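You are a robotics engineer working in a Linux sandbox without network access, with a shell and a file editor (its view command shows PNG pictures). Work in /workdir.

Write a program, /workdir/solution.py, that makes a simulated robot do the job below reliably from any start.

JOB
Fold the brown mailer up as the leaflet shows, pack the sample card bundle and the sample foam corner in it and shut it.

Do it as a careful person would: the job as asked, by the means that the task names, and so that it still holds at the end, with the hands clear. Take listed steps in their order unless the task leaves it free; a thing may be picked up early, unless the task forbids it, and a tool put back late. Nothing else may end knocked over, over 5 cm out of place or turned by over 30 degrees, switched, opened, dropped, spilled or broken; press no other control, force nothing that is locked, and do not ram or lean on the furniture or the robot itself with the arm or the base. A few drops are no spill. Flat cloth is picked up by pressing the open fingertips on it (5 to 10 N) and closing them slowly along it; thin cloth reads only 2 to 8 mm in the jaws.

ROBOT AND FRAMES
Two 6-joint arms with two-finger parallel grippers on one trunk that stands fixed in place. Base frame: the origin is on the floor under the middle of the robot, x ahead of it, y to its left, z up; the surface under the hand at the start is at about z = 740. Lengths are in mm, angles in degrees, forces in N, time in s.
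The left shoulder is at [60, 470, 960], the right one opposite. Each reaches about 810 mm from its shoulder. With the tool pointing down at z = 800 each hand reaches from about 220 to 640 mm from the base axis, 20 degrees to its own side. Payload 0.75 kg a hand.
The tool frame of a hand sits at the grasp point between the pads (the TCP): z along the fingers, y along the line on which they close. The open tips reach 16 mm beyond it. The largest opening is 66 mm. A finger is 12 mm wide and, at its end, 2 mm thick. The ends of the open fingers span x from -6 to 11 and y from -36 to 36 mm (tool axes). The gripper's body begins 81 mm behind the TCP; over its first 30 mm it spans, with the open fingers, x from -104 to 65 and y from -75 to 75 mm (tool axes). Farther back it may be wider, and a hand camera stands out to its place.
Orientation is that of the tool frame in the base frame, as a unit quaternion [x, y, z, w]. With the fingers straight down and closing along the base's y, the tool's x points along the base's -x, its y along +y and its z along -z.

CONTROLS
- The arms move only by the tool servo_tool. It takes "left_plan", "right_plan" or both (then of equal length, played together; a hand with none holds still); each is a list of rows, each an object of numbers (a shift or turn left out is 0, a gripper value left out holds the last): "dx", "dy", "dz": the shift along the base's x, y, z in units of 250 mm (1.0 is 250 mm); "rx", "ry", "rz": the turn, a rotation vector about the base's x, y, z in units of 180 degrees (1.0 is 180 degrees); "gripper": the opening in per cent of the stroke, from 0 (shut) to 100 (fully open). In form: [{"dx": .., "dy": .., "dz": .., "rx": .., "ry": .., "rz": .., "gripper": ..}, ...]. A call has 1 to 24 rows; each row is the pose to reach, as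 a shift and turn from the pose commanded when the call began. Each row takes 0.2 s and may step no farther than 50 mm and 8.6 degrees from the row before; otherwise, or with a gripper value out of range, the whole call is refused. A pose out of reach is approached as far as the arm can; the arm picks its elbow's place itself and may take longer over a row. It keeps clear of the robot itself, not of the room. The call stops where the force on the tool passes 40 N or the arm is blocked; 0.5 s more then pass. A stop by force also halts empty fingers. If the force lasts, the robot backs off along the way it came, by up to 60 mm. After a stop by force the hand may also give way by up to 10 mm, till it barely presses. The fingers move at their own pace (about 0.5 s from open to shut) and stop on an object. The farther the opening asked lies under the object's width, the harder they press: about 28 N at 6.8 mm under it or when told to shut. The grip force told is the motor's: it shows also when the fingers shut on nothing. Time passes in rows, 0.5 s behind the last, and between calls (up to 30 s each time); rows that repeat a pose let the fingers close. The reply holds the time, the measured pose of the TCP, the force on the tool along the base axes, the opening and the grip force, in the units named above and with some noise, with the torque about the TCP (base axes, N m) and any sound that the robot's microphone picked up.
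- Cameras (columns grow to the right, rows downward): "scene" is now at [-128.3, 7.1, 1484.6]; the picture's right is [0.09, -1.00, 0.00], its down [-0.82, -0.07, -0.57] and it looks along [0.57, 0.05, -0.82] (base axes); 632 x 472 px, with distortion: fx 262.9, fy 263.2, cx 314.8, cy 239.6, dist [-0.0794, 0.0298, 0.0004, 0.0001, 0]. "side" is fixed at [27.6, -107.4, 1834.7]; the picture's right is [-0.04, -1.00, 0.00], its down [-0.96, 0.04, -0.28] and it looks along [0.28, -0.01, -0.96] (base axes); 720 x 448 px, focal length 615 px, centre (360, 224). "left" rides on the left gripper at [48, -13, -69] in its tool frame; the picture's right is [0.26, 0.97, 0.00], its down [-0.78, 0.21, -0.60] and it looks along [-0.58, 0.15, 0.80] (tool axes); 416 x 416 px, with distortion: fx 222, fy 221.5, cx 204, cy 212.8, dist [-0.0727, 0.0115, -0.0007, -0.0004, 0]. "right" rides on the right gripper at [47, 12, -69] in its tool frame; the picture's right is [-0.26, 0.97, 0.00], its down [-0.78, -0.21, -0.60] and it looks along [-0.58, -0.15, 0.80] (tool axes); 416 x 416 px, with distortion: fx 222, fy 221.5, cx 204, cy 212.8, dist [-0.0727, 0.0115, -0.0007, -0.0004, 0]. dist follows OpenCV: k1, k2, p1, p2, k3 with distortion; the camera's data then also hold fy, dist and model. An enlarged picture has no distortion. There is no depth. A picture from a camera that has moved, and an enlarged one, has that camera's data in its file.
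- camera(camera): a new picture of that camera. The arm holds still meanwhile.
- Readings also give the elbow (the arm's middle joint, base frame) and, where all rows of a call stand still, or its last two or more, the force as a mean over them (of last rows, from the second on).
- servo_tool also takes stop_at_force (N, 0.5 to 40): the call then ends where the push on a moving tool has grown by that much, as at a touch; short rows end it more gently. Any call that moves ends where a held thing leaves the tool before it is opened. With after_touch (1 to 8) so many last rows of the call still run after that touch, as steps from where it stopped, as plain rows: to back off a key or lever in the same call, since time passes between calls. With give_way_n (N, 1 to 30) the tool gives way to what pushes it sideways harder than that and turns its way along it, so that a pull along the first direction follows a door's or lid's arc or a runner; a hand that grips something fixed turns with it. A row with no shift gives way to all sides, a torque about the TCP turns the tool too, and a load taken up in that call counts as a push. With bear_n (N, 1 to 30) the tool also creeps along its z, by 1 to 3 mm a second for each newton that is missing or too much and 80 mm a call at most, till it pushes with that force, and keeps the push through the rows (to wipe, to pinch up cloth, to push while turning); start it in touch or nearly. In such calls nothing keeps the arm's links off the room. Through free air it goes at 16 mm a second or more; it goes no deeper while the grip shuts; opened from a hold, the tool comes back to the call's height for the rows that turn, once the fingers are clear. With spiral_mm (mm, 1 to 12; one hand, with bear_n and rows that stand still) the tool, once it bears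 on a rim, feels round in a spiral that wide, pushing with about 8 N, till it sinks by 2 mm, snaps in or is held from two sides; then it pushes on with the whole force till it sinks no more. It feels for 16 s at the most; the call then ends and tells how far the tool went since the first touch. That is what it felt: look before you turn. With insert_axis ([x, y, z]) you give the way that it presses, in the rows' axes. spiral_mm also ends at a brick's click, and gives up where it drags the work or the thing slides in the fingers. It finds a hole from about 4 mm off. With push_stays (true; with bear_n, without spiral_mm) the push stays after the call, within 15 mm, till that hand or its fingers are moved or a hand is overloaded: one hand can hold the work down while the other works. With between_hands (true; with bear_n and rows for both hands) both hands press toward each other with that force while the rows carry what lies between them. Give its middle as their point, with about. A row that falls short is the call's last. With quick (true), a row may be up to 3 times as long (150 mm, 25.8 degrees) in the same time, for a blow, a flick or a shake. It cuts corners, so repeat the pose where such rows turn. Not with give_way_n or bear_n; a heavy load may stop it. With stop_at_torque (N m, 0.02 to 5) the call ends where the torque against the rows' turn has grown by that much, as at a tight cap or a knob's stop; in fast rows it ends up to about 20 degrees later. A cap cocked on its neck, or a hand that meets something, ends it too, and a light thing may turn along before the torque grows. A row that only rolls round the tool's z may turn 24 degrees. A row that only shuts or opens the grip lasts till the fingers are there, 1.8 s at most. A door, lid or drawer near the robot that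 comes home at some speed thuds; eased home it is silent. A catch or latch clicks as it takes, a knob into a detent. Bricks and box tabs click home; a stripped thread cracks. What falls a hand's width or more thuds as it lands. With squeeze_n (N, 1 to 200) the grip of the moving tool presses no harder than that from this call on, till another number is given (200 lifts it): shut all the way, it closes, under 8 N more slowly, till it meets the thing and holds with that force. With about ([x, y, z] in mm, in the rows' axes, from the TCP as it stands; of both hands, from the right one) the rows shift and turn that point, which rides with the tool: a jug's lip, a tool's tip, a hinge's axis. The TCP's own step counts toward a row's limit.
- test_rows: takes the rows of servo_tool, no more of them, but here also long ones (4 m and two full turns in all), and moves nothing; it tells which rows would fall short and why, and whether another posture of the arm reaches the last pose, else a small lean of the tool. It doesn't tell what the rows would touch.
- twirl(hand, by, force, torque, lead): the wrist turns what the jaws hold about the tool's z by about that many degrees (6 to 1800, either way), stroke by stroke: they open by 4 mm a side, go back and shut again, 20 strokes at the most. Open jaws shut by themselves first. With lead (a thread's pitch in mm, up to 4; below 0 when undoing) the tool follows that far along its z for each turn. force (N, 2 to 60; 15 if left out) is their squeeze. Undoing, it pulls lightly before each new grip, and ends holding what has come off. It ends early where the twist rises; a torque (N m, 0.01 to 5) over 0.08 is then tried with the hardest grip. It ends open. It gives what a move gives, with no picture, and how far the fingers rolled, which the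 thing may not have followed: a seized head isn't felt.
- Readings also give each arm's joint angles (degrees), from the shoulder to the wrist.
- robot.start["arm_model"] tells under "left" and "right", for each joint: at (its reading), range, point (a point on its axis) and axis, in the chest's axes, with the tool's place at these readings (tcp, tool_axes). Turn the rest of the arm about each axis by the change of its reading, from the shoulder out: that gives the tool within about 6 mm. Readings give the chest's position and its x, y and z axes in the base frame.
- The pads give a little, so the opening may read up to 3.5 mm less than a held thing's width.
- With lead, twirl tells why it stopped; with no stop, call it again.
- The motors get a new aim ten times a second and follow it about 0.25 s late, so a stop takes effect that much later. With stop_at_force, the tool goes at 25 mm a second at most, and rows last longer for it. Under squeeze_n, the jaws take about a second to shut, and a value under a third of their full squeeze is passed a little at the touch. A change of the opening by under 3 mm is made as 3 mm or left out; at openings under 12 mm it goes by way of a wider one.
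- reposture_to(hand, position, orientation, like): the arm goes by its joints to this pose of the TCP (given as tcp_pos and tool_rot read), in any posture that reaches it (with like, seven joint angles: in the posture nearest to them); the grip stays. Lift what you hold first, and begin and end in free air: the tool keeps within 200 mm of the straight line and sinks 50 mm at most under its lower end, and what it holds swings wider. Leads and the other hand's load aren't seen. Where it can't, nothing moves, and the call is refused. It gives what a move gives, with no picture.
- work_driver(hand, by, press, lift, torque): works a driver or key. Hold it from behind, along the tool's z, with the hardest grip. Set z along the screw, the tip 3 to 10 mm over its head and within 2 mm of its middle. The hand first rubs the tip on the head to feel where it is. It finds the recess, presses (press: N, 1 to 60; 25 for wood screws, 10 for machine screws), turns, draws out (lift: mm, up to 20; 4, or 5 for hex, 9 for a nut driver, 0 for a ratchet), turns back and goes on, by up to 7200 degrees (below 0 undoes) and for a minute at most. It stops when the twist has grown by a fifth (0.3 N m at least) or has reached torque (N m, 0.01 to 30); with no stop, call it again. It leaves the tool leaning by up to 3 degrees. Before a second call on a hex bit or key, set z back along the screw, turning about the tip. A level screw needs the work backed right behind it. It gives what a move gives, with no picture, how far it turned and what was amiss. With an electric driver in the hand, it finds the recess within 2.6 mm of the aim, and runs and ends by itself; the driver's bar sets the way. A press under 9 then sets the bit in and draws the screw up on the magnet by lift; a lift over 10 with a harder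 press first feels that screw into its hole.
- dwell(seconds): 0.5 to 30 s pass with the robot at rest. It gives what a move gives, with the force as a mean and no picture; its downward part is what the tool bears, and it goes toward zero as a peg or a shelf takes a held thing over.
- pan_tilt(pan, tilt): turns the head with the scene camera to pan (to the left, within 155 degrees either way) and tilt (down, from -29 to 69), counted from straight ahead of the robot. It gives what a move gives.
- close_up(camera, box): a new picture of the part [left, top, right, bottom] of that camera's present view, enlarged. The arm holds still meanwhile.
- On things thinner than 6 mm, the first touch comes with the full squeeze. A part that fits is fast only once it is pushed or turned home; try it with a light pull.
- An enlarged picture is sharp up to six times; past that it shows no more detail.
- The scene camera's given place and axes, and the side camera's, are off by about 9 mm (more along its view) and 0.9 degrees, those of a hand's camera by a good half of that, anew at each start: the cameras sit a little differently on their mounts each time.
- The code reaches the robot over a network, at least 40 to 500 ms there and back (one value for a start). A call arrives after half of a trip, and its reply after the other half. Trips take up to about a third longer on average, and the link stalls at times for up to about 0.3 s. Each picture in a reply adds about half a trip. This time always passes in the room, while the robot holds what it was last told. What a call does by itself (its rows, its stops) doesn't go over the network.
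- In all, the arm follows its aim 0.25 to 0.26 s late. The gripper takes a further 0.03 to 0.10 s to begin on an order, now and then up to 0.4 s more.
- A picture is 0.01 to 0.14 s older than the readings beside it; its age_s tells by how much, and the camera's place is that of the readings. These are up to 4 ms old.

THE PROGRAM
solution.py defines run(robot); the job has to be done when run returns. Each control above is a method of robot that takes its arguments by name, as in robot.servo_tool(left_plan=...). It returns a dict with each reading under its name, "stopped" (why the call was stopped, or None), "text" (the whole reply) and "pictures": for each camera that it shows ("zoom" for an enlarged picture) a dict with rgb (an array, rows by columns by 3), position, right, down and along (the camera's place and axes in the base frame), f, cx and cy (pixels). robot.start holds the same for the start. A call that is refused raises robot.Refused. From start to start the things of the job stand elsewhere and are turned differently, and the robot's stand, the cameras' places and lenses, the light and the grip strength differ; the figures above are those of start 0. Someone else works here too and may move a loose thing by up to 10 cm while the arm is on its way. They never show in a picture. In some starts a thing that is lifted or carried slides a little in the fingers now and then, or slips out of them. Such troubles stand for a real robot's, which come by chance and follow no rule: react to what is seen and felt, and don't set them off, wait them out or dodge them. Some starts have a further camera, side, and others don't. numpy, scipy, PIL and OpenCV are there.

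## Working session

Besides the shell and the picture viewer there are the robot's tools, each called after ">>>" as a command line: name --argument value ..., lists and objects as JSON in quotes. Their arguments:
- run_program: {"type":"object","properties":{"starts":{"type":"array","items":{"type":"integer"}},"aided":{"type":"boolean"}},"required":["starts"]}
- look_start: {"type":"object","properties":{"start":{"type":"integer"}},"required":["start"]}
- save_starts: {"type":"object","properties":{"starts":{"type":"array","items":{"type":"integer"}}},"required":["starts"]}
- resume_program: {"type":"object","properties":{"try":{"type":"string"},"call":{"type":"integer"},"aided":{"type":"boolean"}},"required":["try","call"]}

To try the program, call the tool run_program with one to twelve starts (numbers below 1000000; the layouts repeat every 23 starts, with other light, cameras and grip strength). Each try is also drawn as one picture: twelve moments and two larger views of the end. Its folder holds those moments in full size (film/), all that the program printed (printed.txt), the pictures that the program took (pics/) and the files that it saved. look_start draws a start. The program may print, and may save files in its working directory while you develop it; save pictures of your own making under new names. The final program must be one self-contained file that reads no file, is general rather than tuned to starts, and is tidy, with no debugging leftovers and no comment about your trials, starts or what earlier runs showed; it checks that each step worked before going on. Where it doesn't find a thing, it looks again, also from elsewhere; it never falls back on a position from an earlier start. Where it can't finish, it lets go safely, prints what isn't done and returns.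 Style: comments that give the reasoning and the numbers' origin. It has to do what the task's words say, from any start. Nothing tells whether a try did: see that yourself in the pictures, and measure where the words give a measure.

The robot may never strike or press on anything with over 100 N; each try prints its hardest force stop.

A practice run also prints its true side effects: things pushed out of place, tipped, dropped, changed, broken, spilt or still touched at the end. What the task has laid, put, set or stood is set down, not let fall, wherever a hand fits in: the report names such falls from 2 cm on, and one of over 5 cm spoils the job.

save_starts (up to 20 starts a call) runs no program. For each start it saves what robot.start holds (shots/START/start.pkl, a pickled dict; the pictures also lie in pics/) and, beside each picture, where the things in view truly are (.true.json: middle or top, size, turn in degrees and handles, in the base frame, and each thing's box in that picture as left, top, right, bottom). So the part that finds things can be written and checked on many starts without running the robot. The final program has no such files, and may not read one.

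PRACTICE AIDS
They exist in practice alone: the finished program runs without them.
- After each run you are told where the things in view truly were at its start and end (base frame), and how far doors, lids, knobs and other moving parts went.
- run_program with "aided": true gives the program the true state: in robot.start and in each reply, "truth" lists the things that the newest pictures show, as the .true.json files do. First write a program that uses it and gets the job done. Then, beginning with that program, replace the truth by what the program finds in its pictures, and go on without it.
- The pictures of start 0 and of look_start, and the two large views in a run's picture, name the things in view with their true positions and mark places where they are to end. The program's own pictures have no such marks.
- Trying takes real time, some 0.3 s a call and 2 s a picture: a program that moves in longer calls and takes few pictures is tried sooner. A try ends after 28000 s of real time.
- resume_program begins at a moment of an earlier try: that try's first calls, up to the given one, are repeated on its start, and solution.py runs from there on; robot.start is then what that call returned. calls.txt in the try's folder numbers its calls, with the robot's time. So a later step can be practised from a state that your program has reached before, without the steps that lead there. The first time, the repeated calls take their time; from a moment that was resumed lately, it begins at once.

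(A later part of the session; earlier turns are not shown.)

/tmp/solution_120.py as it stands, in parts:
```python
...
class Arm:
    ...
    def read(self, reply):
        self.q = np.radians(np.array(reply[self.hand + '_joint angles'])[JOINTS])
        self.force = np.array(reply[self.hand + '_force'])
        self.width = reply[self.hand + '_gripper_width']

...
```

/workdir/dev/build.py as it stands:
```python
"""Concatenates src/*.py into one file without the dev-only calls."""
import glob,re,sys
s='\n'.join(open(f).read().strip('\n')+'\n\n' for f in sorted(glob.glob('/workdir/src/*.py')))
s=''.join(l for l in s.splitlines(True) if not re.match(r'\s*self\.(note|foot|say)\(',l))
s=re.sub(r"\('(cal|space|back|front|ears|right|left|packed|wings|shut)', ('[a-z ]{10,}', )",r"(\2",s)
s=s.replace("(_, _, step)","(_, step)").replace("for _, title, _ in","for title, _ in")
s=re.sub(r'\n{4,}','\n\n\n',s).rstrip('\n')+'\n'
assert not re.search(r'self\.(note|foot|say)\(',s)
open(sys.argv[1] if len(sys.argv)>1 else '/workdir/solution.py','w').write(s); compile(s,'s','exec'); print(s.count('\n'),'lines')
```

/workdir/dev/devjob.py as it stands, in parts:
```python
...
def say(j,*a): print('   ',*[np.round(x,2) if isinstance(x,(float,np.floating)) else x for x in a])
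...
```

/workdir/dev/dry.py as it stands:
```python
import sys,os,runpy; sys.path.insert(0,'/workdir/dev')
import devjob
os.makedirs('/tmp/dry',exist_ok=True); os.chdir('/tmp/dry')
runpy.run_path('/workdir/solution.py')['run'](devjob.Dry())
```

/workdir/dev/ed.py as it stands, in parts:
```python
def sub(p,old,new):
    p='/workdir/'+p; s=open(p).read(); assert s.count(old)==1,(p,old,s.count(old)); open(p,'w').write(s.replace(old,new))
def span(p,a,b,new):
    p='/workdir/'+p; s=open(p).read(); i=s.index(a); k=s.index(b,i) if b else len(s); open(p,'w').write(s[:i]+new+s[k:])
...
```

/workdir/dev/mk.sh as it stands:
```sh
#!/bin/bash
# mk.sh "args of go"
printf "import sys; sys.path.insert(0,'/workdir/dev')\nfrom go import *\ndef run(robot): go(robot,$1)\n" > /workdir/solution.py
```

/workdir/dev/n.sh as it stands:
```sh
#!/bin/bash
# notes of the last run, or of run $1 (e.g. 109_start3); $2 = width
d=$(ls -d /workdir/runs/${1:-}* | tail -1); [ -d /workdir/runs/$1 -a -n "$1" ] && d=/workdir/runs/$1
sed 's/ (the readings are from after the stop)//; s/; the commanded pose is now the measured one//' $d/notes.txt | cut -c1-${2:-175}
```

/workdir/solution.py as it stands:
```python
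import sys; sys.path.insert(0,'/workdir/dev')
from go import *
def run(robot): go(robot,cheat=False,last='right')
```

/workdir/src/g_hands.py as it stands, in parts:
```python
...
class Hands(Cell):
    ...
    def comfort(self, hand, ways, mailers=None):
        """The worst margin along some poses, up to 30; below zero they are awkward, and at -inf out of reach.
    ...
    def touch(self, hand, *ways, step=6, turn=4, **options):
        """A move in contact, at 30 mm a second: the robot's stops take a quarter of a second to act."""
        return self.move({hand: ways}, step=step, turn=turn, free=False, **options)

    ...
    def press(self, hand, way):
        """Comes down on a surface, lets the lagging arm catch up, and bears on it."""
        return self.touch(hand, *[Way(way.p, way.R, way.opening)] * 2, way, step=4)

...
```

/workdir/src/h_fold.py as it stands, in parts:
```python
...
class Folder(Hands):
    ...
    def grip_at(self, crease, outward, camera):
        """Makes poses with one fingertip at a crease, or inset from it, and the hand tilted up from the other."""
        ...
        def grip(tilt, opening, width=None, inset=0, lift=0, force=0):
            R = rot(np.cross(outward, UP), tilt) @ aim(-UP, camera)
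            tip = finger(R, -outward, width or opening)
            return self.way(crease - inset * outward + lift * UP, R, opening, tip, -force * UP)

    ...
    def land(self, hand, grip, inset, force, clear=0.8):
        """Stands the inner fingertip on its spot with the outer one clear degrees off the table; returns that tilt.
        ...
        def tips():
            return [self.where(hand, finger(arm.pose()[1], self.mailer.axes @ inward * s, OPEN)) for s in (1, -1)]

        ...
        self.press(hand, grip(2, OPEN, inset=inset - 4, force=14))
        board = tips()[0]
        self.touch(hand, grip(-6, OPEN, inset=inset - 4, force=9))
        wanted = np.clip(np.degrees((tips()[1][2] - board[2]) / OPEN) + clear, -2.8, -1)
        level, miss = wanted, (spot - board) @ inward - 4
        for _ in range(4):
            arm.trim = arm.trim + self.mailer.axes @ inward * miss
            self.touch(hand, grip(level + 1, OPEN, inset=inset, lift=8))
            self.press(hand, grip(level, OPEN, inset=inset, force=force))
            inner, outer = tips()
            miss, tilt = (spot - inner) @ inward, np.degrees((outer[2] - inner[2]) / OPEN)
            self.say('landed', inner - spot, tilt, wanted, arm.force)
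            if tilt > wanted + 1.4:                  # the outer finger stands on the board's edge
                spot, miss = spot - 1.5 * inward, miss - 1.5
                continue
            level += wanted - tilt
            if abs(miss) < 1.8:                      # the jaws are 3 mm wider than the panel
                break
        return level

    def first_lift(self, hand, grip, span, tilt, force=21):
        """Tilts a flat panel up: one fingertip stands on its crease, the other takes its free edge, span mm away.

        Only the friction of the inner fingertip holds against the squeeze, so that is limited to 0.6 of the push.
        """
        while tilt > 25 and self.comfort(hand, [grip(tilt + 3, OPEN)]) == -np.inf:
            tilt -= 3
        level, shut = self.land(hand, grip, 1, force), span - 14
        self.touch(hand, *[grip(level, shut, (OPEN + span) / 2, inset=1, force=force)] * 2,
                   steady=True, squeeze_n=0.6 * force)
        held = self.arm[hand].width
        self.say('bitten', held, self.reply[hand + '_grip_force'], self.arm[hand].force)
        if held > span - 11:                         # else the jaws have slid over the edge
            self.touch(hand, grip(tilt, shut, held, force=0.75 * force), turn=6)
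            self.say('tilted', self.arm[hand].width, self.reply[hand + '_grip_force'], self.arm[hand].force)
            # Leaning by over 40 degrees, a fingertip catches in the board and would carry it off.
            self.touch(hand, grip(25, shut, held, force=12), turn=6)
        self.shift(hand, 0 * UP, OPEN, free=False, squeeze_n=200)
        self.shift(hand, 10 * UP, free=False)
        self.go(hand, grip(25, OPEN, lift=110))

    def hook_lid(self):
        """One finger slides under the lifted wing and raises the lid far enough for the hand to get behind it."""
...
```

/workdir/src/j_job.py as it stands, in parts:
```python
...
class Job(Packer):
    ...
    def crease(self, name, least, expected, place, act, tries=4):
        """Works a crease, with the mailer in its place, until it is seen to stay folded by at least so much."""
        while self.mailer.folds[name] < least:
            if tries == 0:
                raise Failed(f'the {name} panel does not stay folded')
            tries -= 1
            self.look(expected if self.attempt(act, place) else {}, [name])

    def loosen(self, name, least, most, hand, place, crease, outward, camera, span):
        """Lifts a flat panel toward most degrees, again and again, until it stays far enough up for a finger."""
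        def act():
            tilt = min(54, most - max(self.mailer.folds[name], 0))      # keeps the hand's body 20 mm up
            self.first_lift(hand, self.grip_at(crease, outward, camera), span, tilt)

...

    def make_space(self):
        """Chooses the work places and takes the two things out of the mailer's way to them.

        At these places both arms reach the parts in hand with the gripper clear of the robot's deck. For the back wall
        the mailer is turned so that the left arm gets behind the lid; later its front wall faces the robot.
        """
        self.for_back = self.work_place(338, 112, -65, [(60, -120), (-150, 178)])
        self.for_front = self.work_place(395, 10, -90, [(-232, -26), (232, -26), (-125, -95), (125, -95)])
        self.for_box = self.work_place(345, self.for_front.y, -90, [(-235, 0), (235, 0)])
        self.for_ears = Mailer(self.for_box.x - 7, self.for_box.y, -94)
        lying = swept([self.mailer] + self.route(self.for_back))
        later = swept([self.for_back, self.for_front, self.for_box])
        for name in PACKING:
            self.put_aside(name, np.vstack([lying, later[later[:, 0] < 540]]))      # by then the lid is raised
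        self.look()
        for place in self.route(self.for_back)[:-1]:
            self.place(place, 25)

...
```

```bash
cd /workdir; cat > /tmp/e1.py <<'EOF'
from ed import *
sub(H, "            self.press(hand, grip(level, OPEN, inset=inset, force=force))\n            inner, outer = tips()",
       "            bears = self.press(hand, grip(level, OPEN, inset=inset, force=force))\n            inner, outer = tips()")
sub(H, "            if abs(miss) < 1.8:                      # the jaws are 3 mm wider than the panel",
       "            if bears and abs(miss) < 1.8:            # the jaws are 3 mm wider than the panel")
span(H, "        Only the friction of the inner fingertip holds", "            self.touch(hand, grip(tilt, shut, held", '''        Only the friction of the inner fingertip holds against the squeeze, so that is limited to 0.6 of the push.
        Returns whether the jaws met the edge; if they shut much further than the span, they have slid over it.
        """
        while tilt > 25 and self.comfort(hand, [grip(tilt + 3, OPEN)]) == -np.inf:
            tilt -= 3
        level, shut = self.land(hand, grip, 1, force), span - 14
        closed = self.touch(hand, *[grip(level, shut, (OPEN + span) / 2, inset=1, force=force)] * 2,
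                            steady=True, squeeze_n=0.6 * force)
        held = self.arm[hand].width
        self.say('bitten', held, self.reply[hand + '_grip_force'], self.arm[hand].force)
        met = closed and held > span - 11
        if met:
''')
sub(H, '''        self.go(hand, grip(25, OPEN, lift=110))
''', '''        self.go(hand, grip(25, OPEN, lift=110))
        return met
''')
span(J, '        def act():\n            tilt = min(54', "    def make_space", '''        misses = 0

        def act():
            nonlocal misses
            # The outer finger has only 2 mm to spare beside the panel, so each miss moves the aim farther out.
            spot = np.array(crease) + 1.5 * (misses % 5) * np.array(outward)
            tilt = min(54, most - max(self.mailer.folds[name], 0))      # keeps the hand's body 20 mm up
            misses += not self.first_lift(hand, self.grip_at(spot, outward, camera), span, tilt)

        self.crease(name, least, {name: least + 5}, place, act, 9)

''')
EOF
cd dev; PYTHONPATH=.:$PYTHONPATH python3 /tmp/e1.py; cd ..; grep -n "def first_lift" -A26 src/h_fold.py; dev/mk.sh "cheat=False,last='front'"; ST=14 python3 dev/dry.py 2>&1 | tail -12
```

```text
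138:    def first_lift(self, hand, grip, span, tilt, force=21):
139-        """Tilts a flat panel up: one fingertip stands on its crease, the other takes its free edge, span mm away.
140-
141-        Only the friction of the inner fingertip holds against the squeeze, so that is limited to 0.6 of the push.
142-        Returns whether the jaws met the edge; if they shut much further than the span, they have slid over it.
143-        """
144-        while tilt > 25 and self.comfort(hand, [grip(tilt + 3, OPEN)]) == -np.inf:
145-            tilt -= 3
146-        level, shut = self.land(hand, grip, 1, force), span - 14
147-        closed = self.touch(hand, *[grip(level, shut, (OPEN + span) / 2, inset=1, force=force)] * 2,
148-                            steady=True, squeeze_n=0.6 * force)
149-        held = self.arm[hand].width
150-        self.say('bitten', held, self.reply[hand + '_grip_force'], self.arm[hand].force)
151-        met = closed and held > span - 11
152-        if met:
153-            self.touch(hand, grip(tilt, shut, held, force=0.75 * force), turn=6)
154-            self.say('tilted', self.arm[hand].width, self.reply[hand + '_grip_force'], self.arm[hand].force)
155-            # Leaning by over 40 degrees, a fingertip catches in the board and would carry it off.
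156-            self.touch(hand, grip(25, shut, held, force=12), turn=6)
157-        self.shift(hand, 0 * UP, OPEN, free=False, squeeze_n=200)
158-        self.shift(hand, 10 * UP, free=False)
159-        self.go(hand, grip(25, OPEN, lift=110))
160-        return met
161-
162-    def hook_lid(self):
163-        """One finger slides under the lifted wing and raises the lid far enough for the hand to get behind it."""
164-        def at(X, angle, lean=44, lift=0):
   ! place:88 drag:74 r leaflet=-18(d405);
   ! rest:74 swing:57 r leaflet=-1(d405);
   ! land:120 touch:42 l deck=6(rail);
   ! land:125 touch:42 l deck=10(rail);
== back
   ! raise_front:218 touch:42 arms=4(d405/d405);
   ! raise_front:219 touch:42 arms=3(d405/d405);
   ! overfold_front:234 go:38 l deck=10(rail);
   ! overfold_front:235 touch:42 l deck=9(rail);
   ! overfold_front:237 touch:42 arms=14(d405/d405);
   ! overfold_front:239 touch:42 arms=15(d405/d405);
== front
```

```bash
cd /workdir; sed -i 's/1.5 \* (misses % 5)/1.5 * (misses % 4)/' src/j_job.py; cat solution.py
```

```text
import sys; sys.path.insert(0,'/workdir/dev')
from go import *
def run(robot): go(robot,cheat=False,last='front')
```

>>> run_program --starts '[405,16,18]' --aided true

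```text
start 405: the program ran to its end; ended at 435 s after 254 calls; force stops 0; side effects: none; picture: runs/126_start405/film.png
truly, at the start (base frame, mm): brown mailer middle [353.0, -128.0, 741.0], turned -121.0 degrees; sample card bundle middle [412.0, 150.0, 748.0], turned -54.0 degrees; brown mailer inside top [356.0, -130.0, 743.0], turned -121.0 degrees; sample foam corner middle [412.0, -426.0, 748.0], turned 9.0 degrees; brown mailer right lid wing middle [449.0, -308.0, 741.0], turned to 0.0 degrees (shut 90.0, open 0.0); brown mailer right back ear middle [368.0, -271.0, 741.0], turned to 0.0 degrees (shut 90.0, open 0.0); brown mailer left front ear middle [337.0, 15.0, 741.0], turned to -0.0 degrees (shut 90.0, open 0.0); brown mailer right inner wall middle [253.0, -294.0, 741.0], turned to 0.0 degrees (shut 90.0, open 0.0); brown mailer right wall top middle [271.0, -265.0, 741.0], turned to 0.0 degrees (shut 90.0, open 0.0); brown mailer lid middle [503.0, -217.0, 741.0], turned to -0.0 degrees (shut 90.0, open 0.0); brown mailer right outer wall middle [289.0, -235.0, 741.0], turned to -0.0 degrees (shut 90.0, open 0.0); brown mailer front wall middle [278.0, -83.0, 741.0], turned to 0.0 degrees (shut 90.0, open 0.0); brown mailer tuck flap middle [574.0, -260.0, 741.0], turned to -0.0 degrees (shut 90.0, open 0.0); brown mailer back wall middle [429.0, -173.0, 741.0], turned to -0.0 degrees (shut 90.0, open 0.0); brown mailer left outer wall middle [417.0, -20.0, 741.0], turned to -0.0 degrees (shut 90.0, open 0.0); brown mailer left wall top middle [435.0, 9.0, 741.0], turned to 0.0 degrees (shut 90.0, open 0.0)
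truly, at the end (base frame, mm): brown mailer middle [392.0, 1.0, 741.0], turned -88.0 degrees; sample card bundle middle [373.0, 398.0, 748.0], turned -30.0 degrees; brown mailer inside top [396.0, 1.0, 743.0], turned -88.0 degrees; sample foam corner middle [412.0, -426.0, 748.0], turned 9.0 degrees; brown mailer left inner wall middle [385.0, 193.0, 754.0], turned to 24.1 degrees (shut 90.0, open 0.0); brown mailer right inner wall middle [399.0, -190.0, 754.0], turned to 23.4 degrees (shut 90.0, open 0.0); brown mailer left wall top middle [386.0, 161.0, 742.0], turned to -0.3 degrees (shut 90.0, open 0.0); brown mailer right wall top middle [398.0, -159.0, 742.0], turned to -0.4 degrees (shut 90.0, open 0.0); brown mailer left front ear middle [314.0, 108.0, 770.0], turned to -36.8 degrees (shut 90.0, open 0.0); brown mailer right front ear middle [321.0, -111.0, 770.0], turned to -36.8 degrees (shut 90.0, open 0.0); brown mailer left outer wall middle [388.0, 126.0, 742.0], turned to 0.0 degrees (shut 90.0, open 0.0); brown mailer right outer wall middle [396.0, -124.0, 742.0], turned to 0.0 degrees (shut 90.0, open 0.0); brown mailer left back ear middle [465.0, 119.0, 764.0], turned to 0.1 degrees (shut 90.0, open 0.0); brown mailer left lid wing middle [513.0, 109.0, 838.0], turned to 20.5 degrees (shut 90.0, open 0.0); brown mailer right back ear middle [473.0, -111.0, 764.0], turned to 0.0 degrees (shut 90.0, open 0.0); brown mailer right lid wing middle [527.0, -100.0, 833.0], turned to 1.0 degrees (shut 90.0, open 0.0)
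truly, parts that move: brown mailer right lid wing turns from 90 (shut) to 0 (open) degrees: 0 at the start, -0.1 to 4 on the way, 1 at the end; brown mailer right back ear turns from 90 (shut) to 0 (open) degrees: 0 at the start, -0.1 to 0 on the way, 0 at the end; brown mailer left front ear turns from 90 (shut) to 0 (open) degrees: -0 at the start, -74.2 to -0 on the way, -36.8 at the end; brown mailer right inner wall turns from 90 (shut) to 0 (open) degrees: 0 at the start, 0 to 55.5 on the way, 23.4 at the end; brown mailer right wall top turns from 90 (shut) to 0 (open) degrees: 0 at the start, -0.4 to 0.2 on the way, -0.4 at the end; brown mailer lid turns from 90 (shut) to 0 (open) degrees: -0 at the start, -9.2 to 47.4 on the way, 4.8 at the end; brown mailer right outer wall turns from 90 (shut) to 0 (open) degrees: -0 at the start, -0 to 0.1 on the way, 0 at the end; brown mailer front wall turns from 90 (shut) to 0 (open) degrees: 0 at the start, 0 to 160.7 on the way, 83.9 at the end

start 16: the program ran to its end; ended at 461 s after 275 calls; force stops 2, the hardest at 43 N; side effects: none; picture: runs/126_start16/film.png
truly, at the start (base frame, mm): brown mailer middle [325.0, -21.0, 741.0], turned -80.0 degrees; sample card bundle middle [371.0, 244.0, 748.0], turned -78.0 degrees; brown mailer inside top [329.0, -20.0, 743.0], turned -80.0 degrees; sample foam corner middle [410.0, -340.0, 748.0], turned -62.0 degrees; brown mailer right wall top middle [354.0, -178.0, 741.0], turned to 0.0 degrees (shut 90.0, open 0.0); brown mailer right inner wall middle [360.0, -212.0, 741.0], turned to 0.0 degrees (shut 90.0, open 0.0); brown mailer right outer wall middle [348.0, -144.0, 741.0], turned to -0.0 degrees (shut 90.0, open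 0.0); brown mailer right back ear middle [431.0, -118.0, 741.0], turned to 0.0 degrees (shut 90.0, open 0.0); brown mailer right front ear middle [261.0, -150.0, 741.0], turned to -0.0 degrees (shut 90.0, open 0.0); brown mailer right lid wing middle [516.0, -93.0, 741.0], turned to 0.0 degrees (shut 90.0, open 0.0); brown mailer back wall middle [412.0, -5.0, 741.0], turned to -0.0 degrees (shut 90.0, open 0.0); brown mailer front wall middle [239.0, -37.0, 741.0], turned to 0.0 degrees (shut 90.0, open 0.0); brown mailer left outer wall middle [303.0, 102.0, 741.0], turned to -0.0 degrees (shut 90.0, open 0.0); brown mailer left wall top middle [296.0, 136.0, 741.0], turned to 0.0 degrees (shut 90.0, open 0.0); brown mailer left inner wall middle [290.0, 170.0, 741.0], turned to 0.0 degrees (shut 90.0, open 0.0); brown mailer left back ear middle [390.0, 108.0, 741.0], turned to 0.0 degrees (shut 90.0, open 0.0)
truly, at the end (base frame, mm): brown mailer middle [391.0, 4.0, 741.0], turned -88.0 degrees; sample card bundle middle [362.0, 441.0, 748.0], turned -30.0 degrees; brown mailer inside top [395.0, 5.0, 743.0], turned -88.0 degrees; sample foam corner middle [410.0, -340.0, 748.0], turned -62.0 degrees; brown mailer left inner wall middle [383.0, 196.0, 754.0], turned to 23.1 degrees (shut 90.0, open 0.0); brown mailer right inner wall middle [399.0, -187.0, 754.0], turned to 24.6 degrees (shut 90.0, open 0.0); brown mailer left wall top middle [384.0, 164.0, 742.0], turned to -0.4 degrees (shut 90.0, open 0.0); brown mailer right wall top middle [398.0, -155.0, 742.0], turned to -0.2 degrees (shut 90.0, open 0.0); brown mailer left front ear middle [311.0, 111.0, 769.0], turned to -35.4 degrees (shut 90.0, open 0.0); brown mailer right front ear middle [321.0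, -109.0, 769.0], turned to -35.4 degrees (shut 90.0, open 0.0); brown mailer left outer wall middle [386.0, 129.0, 742.0], turned to 0.0 degrees (shut 90.0, open 0.0); brown mailer right outer wall middle [396.0, -121.0, 742.0], turned to 0.0 degrees (shut 90.0, open 0.0); brown mailer left back ear middle [461.0, 122.0, 765.0], turned to 0.1 degrees (shut 90.0, open 0.0); brown mailer left lid wing middle [512.0, 113.0, 838.0], turned to 20.2 degrees (shut 90.0, open 0.0); brown mailer right back ear middle [471.0, -107.0, 765.0], turned to 0.0 degrees (shut 90.0, open 0.0); brown mailer right lid wing middle [527.0, -95.0, 833.0], turned to -0.5 degrees (shut 90.0, open 0.0)
truly, parts that move: brown mailer right wall top turns from 90 (shut) to 0 (open) degrees: 0 at the start, -0.3 to 0.2 on the way, -0.2 at the end; brown mailer right inner wall turns from 90 (shut) to 0 (open) degrees: 0 at the start, 0 to 56.6 on the way, 24.6 at the end; brown mailer right outer wall turns from 90 (shut) to 0 (open) degrees: -0 at the start, -0.1 to 0.4 on the way, 0 at the end; brown mailer right back ear turns from 90 (shut) to 0 (open) degrees: 0 at the start, 0 to 0 on the way, 0 at the end; brown mailer right front ear turns from 90 (shut) to 0 (open) degrees: -0 at the start, -50.2 to -0 on the way, -35.4 at the end; brown mailer right lid wing turns from 90 (shut) to 0 (open) degrees: 0 at the start, -0.5 to 0 on the way, -0.5 at the end; brown mailer back wall turns from 90 (shut) to 0 (open) degrees: -0 at the start, -0.2 to 128.8 on the way, 51 at the end; brown mailer front wall turns from 90 (shut) to 0 (open) degrees: 0 at the start, 0 to 154.1 on the way, 82.4 at the end

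start 18: the program ran to its end; ended at 469 s after 276 calls; force stops 2, the hardest at 43 N; side effects: none; picture: runs/126_start18/film.png
truly, at the start (base frame, mm): brown mailer middle [326.0, -28.0, 741.0], turned -123.0 degrees; sample card bundle middle [570.0, 274.0, 748.0], turned -39.0 degrees; brown mailer inside top [329.0, -30.0, 743.0], turned -123.0 degrees; sample foam corner middle [451.0, -327.0, 748.0], turned -56.0 degrees; brown mailer right back ear middle [335.0, -172.0, 741.0], turned to 0.0 degrees (shut 90.0, open 0.0); brown mailer right outer wall middle [257.0, -132.0, 741.0], turned to -0.0 degrees (shut 90.0, open 0.0); brown mailer back wall middle [399.0, -77.0, 741.0], turned to -0.0 degrees (shut 90.0, open 0.0); brown mailer right wall top middle [238.0, -162.0, 741.0], turned to 0.0 degrees (shut 90.0, open 0.0); brown mailer right lid wing middle [414.0, -212.0, 741.0], turned to 0.0 degrees (shut 90.0, open 0.0); brown mailer right inner wall middle [219.0, -190.0, 741.0], turned to 0.0 degrees (shut 90.0, open 0.0); brown mailer lid middle [471.0, -124.0, 741.0], turned to -0.0 degrees (shut 90.0, open 0.0); brown mailer right front ear middle [190.0, -76.0, 741.0], turned to -0.0 degrees (shut 90.0, open 0.0); brown mailer front wall middle [253.0, 20.0, 741.0], turned to 0.0 degrees (shut 90.0, open 0.0); brown mailer left back ear middle [462.0, 20.0, 741.0], turned to 0.0 degrees (shut 90.0, open 0.0); brown mailer tuck flap middle [540.0, -170.0, 741.0], turned to -0.0 degrees (shut 90.0, open 0.0); brown mailer left outer wall middle [395.0, 76.0, 741.0], turned to -0.0 degrees (shut 90.0, open 0.0)
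truly, at the end (base frame, mm): brown mailer middle [391.0, 12.0, 741.0], turned -88.0 degrees; sample card bundle middle [520.0, 405.0, 748.0], turned -30.0 degrees; brown mailer inside top [395.0, 12.0, 743.0], turned -88.0 degrees; sample foam corner middle [451.0, -327.0, 748.0], turned -56.0 degrees; brown mailer left inner wall middle [384.0, 203.0, 754.0], turned to 24.0 degrees (shut 90.0, open 0.0); brown mailer right inner wall middle [398.0, -179.0, 754.0], turned to 23.7 degrees (shut 90.0, open 0.0); brown mailer left wall top middle [385.0, 172.0, 742.0], turned to -0.2 degrees (shut 90.0, open 0.0); brown mailer left front ear middle [312.0, 119.0, 770.0], turned to -36.0 degrees (shut 90.0, open 0.0); brown mailer right wall top middle [397.0, -148.0, 742.0], turned to -0.2 degrees (shut 90.0, open 0.0); brown mailer right front ear middle [320.0, -101.0, 770.0], turned to -36.0 degrees (shut 90.0, open 0.0); brown mailer left outer wall middle [386.0, 137.0, 742.0], turned to 0.0 degrees (shut 90.0, open 0.0); brown mailer right outer wall middle [396.0, -113.0, 742.0], turned to 0.0 degrees (shut 90.0, open 0.0); brown mailer left back ear middle [462.0, 130.0, 765.0], turned to 0.1 degrees (shut 90.0, open 0.0); brown mailer left lid wing middle [513.0, 120.0, 838.0], turned to 19.5 degrees (shut 90.0, open 0.0); brown mailer right back ear middle [471.0, -100.0, 765.0], turned to 0.0 degrees (shut 90.0, open 0.0); brown mailer right lid wing middle [526.0, -88.0, 833.0], turned to 0.9 degrees (shut 90.0, open 0.0)
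truly, parts that move: brown mailer right back ear turns from 90 (shut) to 0 (open) degrees: 0 at the start, -0.1 to 0 on the way, 0 at the end; brown mailer right outer wall turns from 90 (shut) to 0 (open) degrees: -0 at the start, -0 to 0.6 on the way, 0 at the end; brown mailer back wall turns from 90 (shut) to 0 (open) degrees: -0 at the start, -0.1 to 128.2 on the way, 51.1 at the end; brown mailer right wall top turns from 90 (shut) to 0 (open) degrees: 0 at the start, -0.4 to 0.2 on the way, -0.2 at the end; brown mailer right lid wing turns from 90 (shut) to 0 (open) degrees: 0 at the start, -0.3 to 1 on the way, 0.9 at the end; brown mailer right inner wall turns from 90 (shut) to 0 (open) degrees: 0 at the start, -0.7 to 55.9 on the way, 23.7 at the end; brown mailer lid turns from 90 (shut) to 0 (open) degrees: -0 at the start, -18.9 to 42.6 on the way, -0.9 at the end; brown mailer right front ear turns from 90 (shut) to 0 (open) degrees: -0 at the start, -52.4 to -0 on the way, -36 at the end
```

```bash
cd /workdir; for s in 405 16 18; do echo == $s; dev/n.sh 126_start$s 130 | sed -n '/CK space/,$p' | grep -E 'landed|bitten|tilted|STOP|TROUBLE|look .*(front|lw|li|ri)=|FAILED|CK' | cut -c1-100; done
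```

```text
== 405
CK space 72
    landed [ 1.5  0.9 -0.4] -1.98 -1.29 [ 2.3 -4.6 24. ]
    bitten 65.5 11.3 [ 2.3 -3.5 23.7]
    tilted 59.6 11.6 [-1.1  1.9 19.3]
STOP 105 stopped in row 5 (left hand): the held thing left the tool
#113 look 348 108 -67 (-0 +4 +0 t0) front=14/20 
    landed [ 0.3  2.4 -0.5] -1.73 -1.0 [ 3.1 -5.7 24.9]
    landed [ 0.3 -1.  -0.5] -1.07 -1.0 [ 1.5 -3.1 27.8]
    bitten 61.0 12.1 [ 3.8 -3.8 25.9]
    tilted 53.7 10.7 [-0.9  2.2 18.9]
#132 look 346 110 -67 (+1 +3 -0 t0) front=31/36 
    landed [ 0.1 -1.6 -2.1] -1.88 -1.76 [ 0.9 -1.9 24.7]
    bitten 55.1 8.5 [ 4.1 -4.8 19.7]
    tilted 50.8 10.7 [-4.3  2.7 18. ]
#148 look 346 110 -68 (+0 +4 +0 t0) lw=21/20 
CK back 178
    landed [-1.  -1.2 -0.9] -1.97 -1.75 [ 0.4 -0.3 24.3]
    bitten 64.3 12.5 [-0.6 -1.3 22.8]
    tilted 60.5 11.9 [-1.4  1.7 20.2]
#212 look 393 5 -88 (+0 +4 +0 t0) li=21/24 
    landed [-0.1 -0.7 -1.1] -1.39 -1.23 [ 0.8  0.2 23.6]
    bitten 64.9 12.6 [-0.7  1.5 21.8]
    tilted 60.7 11.1 [-2.2 -1.9 19.3]
#226 look 393 4 -88 (+0 +3 +0 t0) ri=22/23 
#254 look 394 5 -88 (+2 +4 +0 t0) front=85/nan 
CK front 254
== 16
CK space 75
    landed [ 0.7  1.9 -0.5] -2.76 -2.54 [ 2.  -2.  29.6]
    landed [ 0.4 -0.2 -0.6] -2.68 -2.54 [ 1.6 -1.6 26.3]
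    bitten 63.2 12.3 [ 1.4 -2.3 26.2]
    tilted 59.8 11.9 [ 0.   0.7 19.7]
#111 look 340 114 -64 (+3 +0 +0 t0) front=15/18 
    landed [ 1.5  2.9 -0.5] -2.76 -2.8 [ 2.2  0.7 29.9]
    landed [ 1.5  1.1 -0.9] -2.74 -2.8 [ 2.4 -3.2 25.4]
    bitten 56.6 5.0 [ 2.2 -0.2 27.2]
    tilted 48.1 0.1 [-0.2  0.  17.3]
#128 look 337 114 -64 (+3 +0 -0 t0) front=40/43 
    landed [-0.9 -1.9  0.2] -1.53 -1.36 [-1.6  0.4 24.4]
    bitten 53.9 8.2 [ 0.9 -2.9 22.7]
    tilted 51.2 10.8 [-4.2  1.3 21.6]
#145 look 338 113 -65 (+3 +0 +0 t0) lw=19/20 
CK back 175
    landed [ 2.2 -2.   1.4] -1.75 -1.64 [-1.2 -2.5 30.9]
    landed [-0.7 -4.1  0.6] -1.41 -1.64 [-1.  -2.4 27.1]
STOP 207 stopped in row 2 (left hand): the force on the tool passed its limit at 43 N
    bitten 55.4 0.0 [-0.6 -0.1 -0.1]
#215 look 393 6 -88 (+4 +1 +0 t0) li=-2/0 
    landed [ 0.1 -2.4 -1.4] -1.61 -1.47 [-1.4  0.7 29.5]
    bitten 63.2 12.6 [-2.7 -0.2 29.9]
    tilted 60.9 11.4 [-4.4  0.6 21.8]
#229 look 393 5 -88 (+3 +1 +0 t0) li=23/23 
    landed [ 0.  -1.2 -0.5] -2.49 -2.26 [ 0.  -0.6 28. ]
    bitten 64.9 11.6 [-2.2 -0.8 23.9]
    tilted 60.2 12.7 [-4.  -3.5 21.7]
#244 look 393 5 -88 (+3 +1 -0 t0) ri=23/25 
STOP 258 stopped in row 2 (right hand): the force on the tool passed its limit at 40 N
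#275 look 395 5 -87 (+4 +1 +1 t0) front=85/nan 
CK front 275
== 18
CK space 73
    landed [-0.2  2.3 -1.1] -2.09 -1.67 [-0.5 -0.3 30. ]
    landed [ 0.7 -1.6 -0.9] -1.78 -1.67 [ 0.1 -1.9 24.2]
    bitten 62.0 11.4 [ 2.  -0.2 24.7]
    tilted 49.9 0.0 [ 1.5 -0.8 15.1]
#112 look 343 114 -69 (+5 -4 -1 t0) front=2/6 
    landed [-0.7  2.  -0.7] -2.0 -1.63 [-0.6 -0.5 31.4]
    landed [-0.2  1.1 -0.8] -1.77 -1.63 [ 0.1  0.2 31.7]
    bitten 64.7 9.9 [ 0.9  0.  30.7]
    tilted 59.3 12.2 [-0.7  3.2 20.3]
#128 look 342 115 -68 (+6 -5 -0 t0) front=24/27 
    landed [ 0.7 -1.2 -1.1] -1.78 -1.29 [-2.   0.7 26.9]
    bitten 55.8 12.3 [ 0.2 -1.9 22.4]
    tilted 50.3 12.8 [-4.5  1.8 20.7]
#145 look 343 115 -69 (+5 -4 -1 t0) lw=21/20 
CK back 175
    landed [ 2.3 -1.8  0.8] -1.92 -1.87 [-0.2 -1.1 32.5]
    landed [-1.2 -2.2 -1.5] -2.05 -1.87 [-2.6  2.6 27.1]
    bitten 64.7 12.3 [-0.9  0.4 25.4]
    tilted 60.8 12.6 [-3.9  2.7 19.9]
#213 look 394 8 -88 (+5 -5 -1 t0) li=25/24 
    landed [-1.2 -1.   2. ] -1.77 -1.8 [ 0.1  1.8 30.9]
STOP 221 stopped in row 2 (right hand): the force on the tool passed its limit at 43 N
    bitten 49.1 1.1 [-0.3 -0.4  3.5]
#229 look 393 7 -88 (+4 -4 -1 t0) ri=-1/0 
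    landed [-1.6 -2.  -0.6] -1.74 -1.65 [-1.7 -1.4 29.5]
    bitten 65.1 11.0 [-1.4 -1.2 25.8]
    tilted 60.8 12.7 [-3.2 -1.6 20.9]
#246 look 394 7 -88 (+5 -5 -1 t0) ri=23/24 
STOP 255 stopped in row 6 (left hand): the held thing left the tool
STOP 259 stopped in row 2 (right hand): the force on the tool passed its limit at 40 N
#276 look 396 8 -88 (+5 -4 -0 t0) front=85/nan 
CK front 276
```

```bash
cd /workdir; python3 dev/build.py; python3 dev/lint.py solution.py | grep -v '^unused'; awk 'length>120' solution.py; wc -l solution.py; python3 -c "import ast;ast.parse(open('solution.py').read())"; grep -nE 'self\.(note|foot|say|reply)\b' solution.py; cp solution.py /tmp/solution_127.py; rm -rf /tmp/src_127; cp -r src /tmp/src_127; diff /tmp/solution_120.py solution.py | grep -c '^[<>]'
```

```text
2384 lines
2384 solution.py
51
```

>>> run_program --starts '[600,601,602,603,604,605,606,607,608,609,610,611]'

```text
start 600: the program ran to its end; ended at 1315 s after 726 calls; force stops 1, the hardest at 40 N; side effects: none; picture: runs/127_start600/film.png
truly, at the start (base frame, mm): brown mailer middle [254.0, -22.0, 741.0], turned -71.0 degrees; sample card bundle middle [280.0, 314.0, 748.0], turned 172.0 degrees; brown mailer inside top [257.0, -21.0, 743.0], turned -71.0 degrees; sample foam corner middle [371.0, -319.0, 748.0], turned 179.0 degrees; brown mailer right outer wall middle [293.0, -141.0, 741.0], turned to -0.0 degrees (shut 90.0, open 0.0); brown mailer right back ear middle [372.0, -104.0, 741.0], turned to 0.0 degrees (shut 90.0, open 0.0); brown mailer right wall top middle [304.0, -174.0, 741.0], turned to 0.0 degrees (shut 90.0, open 0.0); brown mailer right inner wall middle [315.0, -207.0, 741.0], turned to 0.0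 degrees (shut 90.0, open 0.0); brown mailer back wall middle [337.0, 6.0, 741.0], turned to -0.0 degrees (shut 90.0, open 0.0); brown mailer right front ear middle [208.0, -159.0, 741.0], turned to -0.0 degrees (shut 90.0, open 0.0); brown mailer right lid wing middle [453.0, -67.0, 741.0], turned to 0.0 degrees (shut 90.0, open 0.0); brown mailer left back ear middle [299.0, 114.0, 741.0], turned to 0.0 degrees (shut 90.0, open 0.0); brown mailer left lid wing middle [386.0, 133.0, 741.0], turned to 0.0 degrees (shut 90.0, open 0.0); brown mailer front wall middle [170.0, -50.0, 741.0], turned to 0.0 degrees (shut 90.0, open 0.0); brown mailer left outer wall middle [214.0, 96.0, 741.0], turned to -0.0 degrees (shut 90.0, open 0.0); brown mailer lid middle [419.0, 33.0, 741.0], turned to -0.0 degrees (shut 90.0, open 0.0)
truly, at the end (base frame, mm): brown mailer middle [345.0, 7.0, 741.0], turned -91.0 degrees; sample card bundle middle [348.0, 46.0, 751.0], turned 87.0 degrees; brown mailer inside top [349.0, 7.0, 743.0], turned -91.0 degrees; sample foam corner middle [338.0, -15.0, 751.0], turned -91.0 degrees; mailer leaflet middle [581.0, -322.0, 873.0], turned -94.0 degrees; brown mailer left wall top middle [346.0, 97.0, 804.0], turned to 93.9 degrees (shut 90.0, open 0.0); brown mailer right wall top middle [344.0, -84.0, 804.0], turned to 93.9 degrees (shut 90.0, open 0.0); brown mailer left outer wall middle [346.0, 100.0, 773.0], turned to 89.6 degrees (shut 90.0, open 0.0); brown mailer left inner wall middle [346.0, 93.0, 773.0], turned to 85.4 degrees (shut 90.0, open 0.0); brown mailer right outer wall middle [344.0, -87.0, 773.0], turned to 89.6 degrees (shut 90.0, open 0.0); brown mailer left back ear middle [377.0, 96.0, 771.0], turned to 89.5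 degrees (shut 90.0, open 0.0); brown mailer right front ear middle [312.0, -83.0, 772.0], turned to 89.5 degrees (shut 90.0, open 0.0); brown mailer left lid wing middle [347.0, 83.0, 780.0], turned to 103.3 degrees (shut 90.0, open 0.0); brown mailer right inner wall middle [344.0, -80.0, 773.0], turned to 85.4 degrees (shut 90.0, open 0.0); brown mailer right back ear middle [375.0, -84.0, 771.0], turned to 89.5 degrees (shut 90.0, open 0.0); brown mailer right lid wing middle [345.0, -74.0, 779.0], turned to 94.3 degrees (shut 90.0, open 0.0)
truly, parts that move: brown mailer right outer wall turns from 90 (shut) to 0 (open) degrees: -0 at the start, -0 to 90.6 on the way, 89.6 at the end; brown mailer right back ear turns from 90 (shut) to 0 (open) degrees: 0 at the start, -3.5 to 156.5 on the way, 89.5 at the end; brown mailer right wall top turns from 90 (shut) to 0 (open) degrees: 0 at the start, -0.4 to 95.1 on the way, 93.9 at the end; brown mailer right inner wall turns from 90 (shut) to 0 (open) degrees: 0 at the start, 0 to 134.5 on the way, 85.4 at the end; brown mailer back wall turns from 90 (shut) to 0 (open) degrees: -0 at the start, -0.1 to 121.9 on the way, 89.6 at the end; brown mailer right front ear turns from 90 (shut) to 0 (open) degrees: -0 at the start, -50.9 to 168.6 on the way, 89.5 at the end; brown mailer right lid wing turns from 90 (shut) to 0 (open) degrees: 0 at the start, -4.1 to 172 on the way, 94.3 at the end; brown mailer left back ear turns from 90 (shut) to 0 (open) degrees: 0 at the start, -2.2 to 153.6 on the way, 89.5 at the end
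The mailer is folded, packed and shut.

start 601: the program ran to its end; ended at 1423 s after 736 calls; force stops 0; side effects: none; picture: runs/127_start601/film.png
truly, at the start (base frame, mm): brown mailer middle [372.0, 7.0, 741.0], turned -53.0 degrees; sample card bundle middle [593.0, 298.0, 748.0], turned -44.0 degrees; brown mailer inside top [375.0, 9.0, 743.0], turned -53.0 degrees; sample foam corner middle [356.0, -371.0, 748.0], turned -116.0 degrees; brown mailer left outer wall middle [297.0, 107.0, 741.0], turned to -0.0 degrees (shut 90.0, open 0.0); brown mailer left back ear middle [372.0, 151.0, 741.0], turned to 0.0 degrees (shut 90.0, open 0.0); brown mailer left wall top middle [276.0, 134.0, 741.0], turned to 0.0 degrees (shut 90.0, open 0.0); brown mailer left inner wall middle [255.0, 162.0, 741.0], turned to 0.0 degrees (shut 90.0, open 0.0); brown mailer back wall middle [443.0, 60.0, 741.0], turned to -0.0 degrees (shut 90.0, open 0.0); brown mailer left front ear middle [234.0, 46.0, 741.0], turned to -0.0 degrees (shut 90.0, open 0.0); brown mailer left lid wing middle [448.0, 196.0, 741.0], turned to 0.0 degrees (shut 90.0, open 0.0); brown mailer right front ear middle [372.0, -137.0, 741.0], turned to -0.0 degrees (shut 90.0, open 0.0); brown mailer front wall middle [302.0, -46.0, 741.0], turned to 0.0 degrees (shut 90.0, open 0.0); brown mailer lid middle [511.0, 112.0, 741.0], turned to -0.0 degrees (shut 90.0, open 0.0); brown mailer right outer wall middle [448.0, -93.0, 741.0], turned to -0.0 degrees (shut 90.0, open 0.0); brown mailer right wall top middle [469.0, -121.0, 741.0], turned to 0.0 degrees (shut 90.0, open 0.0)
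truly, at the end (base frame, mm): brown mailer middle [352.0, 6.0, 741.0], turned -90.0 degrees; sample card bundle middle [352.0, 43.0, 751.0], turned -91.0 degrees; brown mailer inside top [356.0, 6.0, 743.0], turned -90.0 degrees; sample foam corner middle [342.0, -17.0, 751.0], turned -91.0 degrees; brown mailer left wall top middle [352.0, 96.0, 804.0], turned to 93.9 degrees (shut 90.0, open 0.0); brown mailer right wall top middle [352.0, -85.0, 804.0], turned to 94.2 degrees (shut 90.0, open 0.0); brown mailer left outer wall middle [352.0, 99.0, 773.0], turned to 89.6 degrees (shut 90.0, open 0.0); brown mailer left front ear middle [320.0, 96.0, 772.0], turned to 89.5 degrees (shut 90.0, open 0.0); brown mailer left inner wall middle [352.0, 92.0, 773.0], turned to 85.4 degrees (shut 90.0, open 0.0); brown mailer right outer wall middle [352.0, -88.0, 773.0], turned to 89.6 degrees (shut 90.0, open 0.0); brown mailer left back ear middle [382.0, 96.0, 771.0], turned to 89.5 degrees (shut 90.0, open 0.0); brown mailer left lid wing middle [353.0, 82.0, 780.0], turned to 103.3 degrees (shut 90.0, open 0.0); brown mailer right inner wall middle [352.0, -81.0, 773.0], turned to 85.2 degrees (shut 90.0, open 0.0); brown mailer right lid wing middle [353.0, -75.0, 779.0], turned to 94.1 degrees (shut 90.0, open 0.0); brown mailer right back ear middle [383.0, -84.0, 771.0], turned to 89.5 degrees (shut 90.0, open 0.0); brown mailer lid middle [352.0, 6.0, 802.0], turned to 91.3 degrees (shut 90.0, open 0.0)
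truly, parts that move: brown mailer left outer wall turns from 90 (shut) to 0 (open) degrees: -0 at the start, -0 to 90.5 on the way, 89.6 at the end; brown mailer left back ear turns from 90 (shut) to 0 (open) degrees: 0 at the start, -2.2 to 156.3 on the way, 89.5 at the end; brown mailer left wall top turns from 90 (shut) to 0 (open) degrees: 0 at the start, -0.4 to 95 on the way, 93.9 at the end; brown mailer left inner wall turns from 90 (shut) to 0 (open) degrees: 0 at the start, 0 to 133.6 on the way, 85.4 at the end; brown mailer back wall turns from 90 (shut) to 0 (open) degrees: -0 at the start, -0.2 to 122 on the way, 89.8 at the end; brown mailer left front ear turns from 90 (shut) to 0 (open) degrees: -0 at the start, -76.7 to 166.8 on the way, 89.5 at the end; brown mailer left lid wing turns from 90 (shut) to 0 (open) degrees: 0 at the start, -13.6 to 172 on the way, 103.3 at the end; brown mailer right front ear turns from 90 (shut) to 0 (open) degrees: -0 at the start, -76.7 to 167.7 on the way, 89.5 at the end
The mailer is folded, packed and shut.

start 602: the program ran to its end; ended at 1342 s after 747 calls; force stops 0; side effects: none; picture: runs/127_start602/film.png
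truly, at the start (base frame, mm): brown mailer middle [354.0, 116.0, 741.0], turned -79.0 degrees; sample card bundle middle [606.0, 333.0, 748.0], turned -4.0 degrees; brown mailer inside top [358.0, 116.0, 743.0], turned -79.0 degrees; sample foam corner middle [311.0, -274.0, 748.0], turned -94.0 degrees; brown mailer right wall top middle [384.0, -41.0, 741.0], turned to 0.0 degrees (shut 90.0, open 0.0); brown mailer right inner wall middle [390.0, -75.0, 741.0], turned to 0.0 degrees (shut 90.0, open 0.0); brown mailer right outer wall middle [377.0, -7.0, 741.0], turned to -0.0 degrees (shut 90.0, open 0.0); brown mailer right front ear middle [290.0, -13.0, 741.0], turned to -0.0 degrees (shut 90.0, open 0.0); brown mailer right back ear middle [460.0, 19.0, 741.0], turned to 0.0 degrees (shut 90.0, open 0.0); brown mailer front wall middle [268.0, 100.0, 741.0], turned to 0.0 degrees (shut 90.0, open 0.0); brown mailer back wall middle [441.0, 132.0, 741.0], turned to -0.0 degrees (shut 90.0, open 0.0); brown mailer right lid wing middle [545.0, 44.0, 741.0], turned to 0.0 degrees (shut 90.0, open 0.0); brown mailer lid middle [526.0, 148.0, 741.0], turned to -0.0 degrees (shut 90.0, open 0.0); brown mailer left front ear middle [248.0, 213.0, 741.0], turned to -0.0 degrees (shut 90.0, open 0.0); brown mailer left outer wall middle [331.0, 239.0, 741.0], turned to -0.0 degrees (shut 90.0, open 0.0); mailer leaflet middle [697.0, -169.0, 873.0], turned -93.0 degrees
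truly, at the end (base frame, mm): brown mailer middle [352.0, 2.0, 741.0], turned -92.0 degrees; sample card bundle middle [352.0, 41.0, 751.0], turned -93.0 degrees; brown mailer inside top [356.0, 2.0, 743.0], turned -92.0 degrees; sample foam corner middle [345.0, -21.0, 751.0], turned -92.0 degrees; brown mailer left wall top middle [355.0, 93.0, 804.0], turned to 93.9 degrees (shut 90.0, open 0.0); brown mailer right wall top middle [349.0, -88.0, 804.0], turned to 94.0 degrees (shut 90.0, open 0.0); brown mailer left front ear middle [323.0, 94.0, 772.0], turned to 89.5 degrees (shut 90.0, open 0.0); brown mailer left outer wall middle [355.0, 96.0, 773.0], turned to 89.6 degrees (shut 90.0, open 0.0); brown mailer right outer wall middle [349.0, -91.0, 773.0], turned to 89.6 degrees (shut 90.0, open 0.0); brown mailer right front ear middle [317.0, -87.0, 772.0], turned to 89.5 degrees (shut 90.0, open 0.0); brown mailer left inner wall middle [355.0, 89.0, 773.0], turned to 85.4 degrees (shut 90.0, open 0.0); brown mailer right inner wall middle [349.0, -84.0, 773.0], turned to 85.4 degrees (shut 90.0, open 0.0); brown mailer left back ear middle [386.0, 91.0, 771.0], turned to 89.5 degrees (shut 90.0, open 0.0); brown mailer left lid wing middle [355.0, 79.0, 780.0], turned to 103.3 degrees (shut 90.0, open 0.0); brown mailer right lid wing middle [350.0, -78.0, 779.0], turned to 93.1 degrees (shut 90.0, open 0.0); brown mailer right back ear middle [380.0, -89.0, 771.0], turned to 89.5 degrees (shut 90.0, open 0.0)
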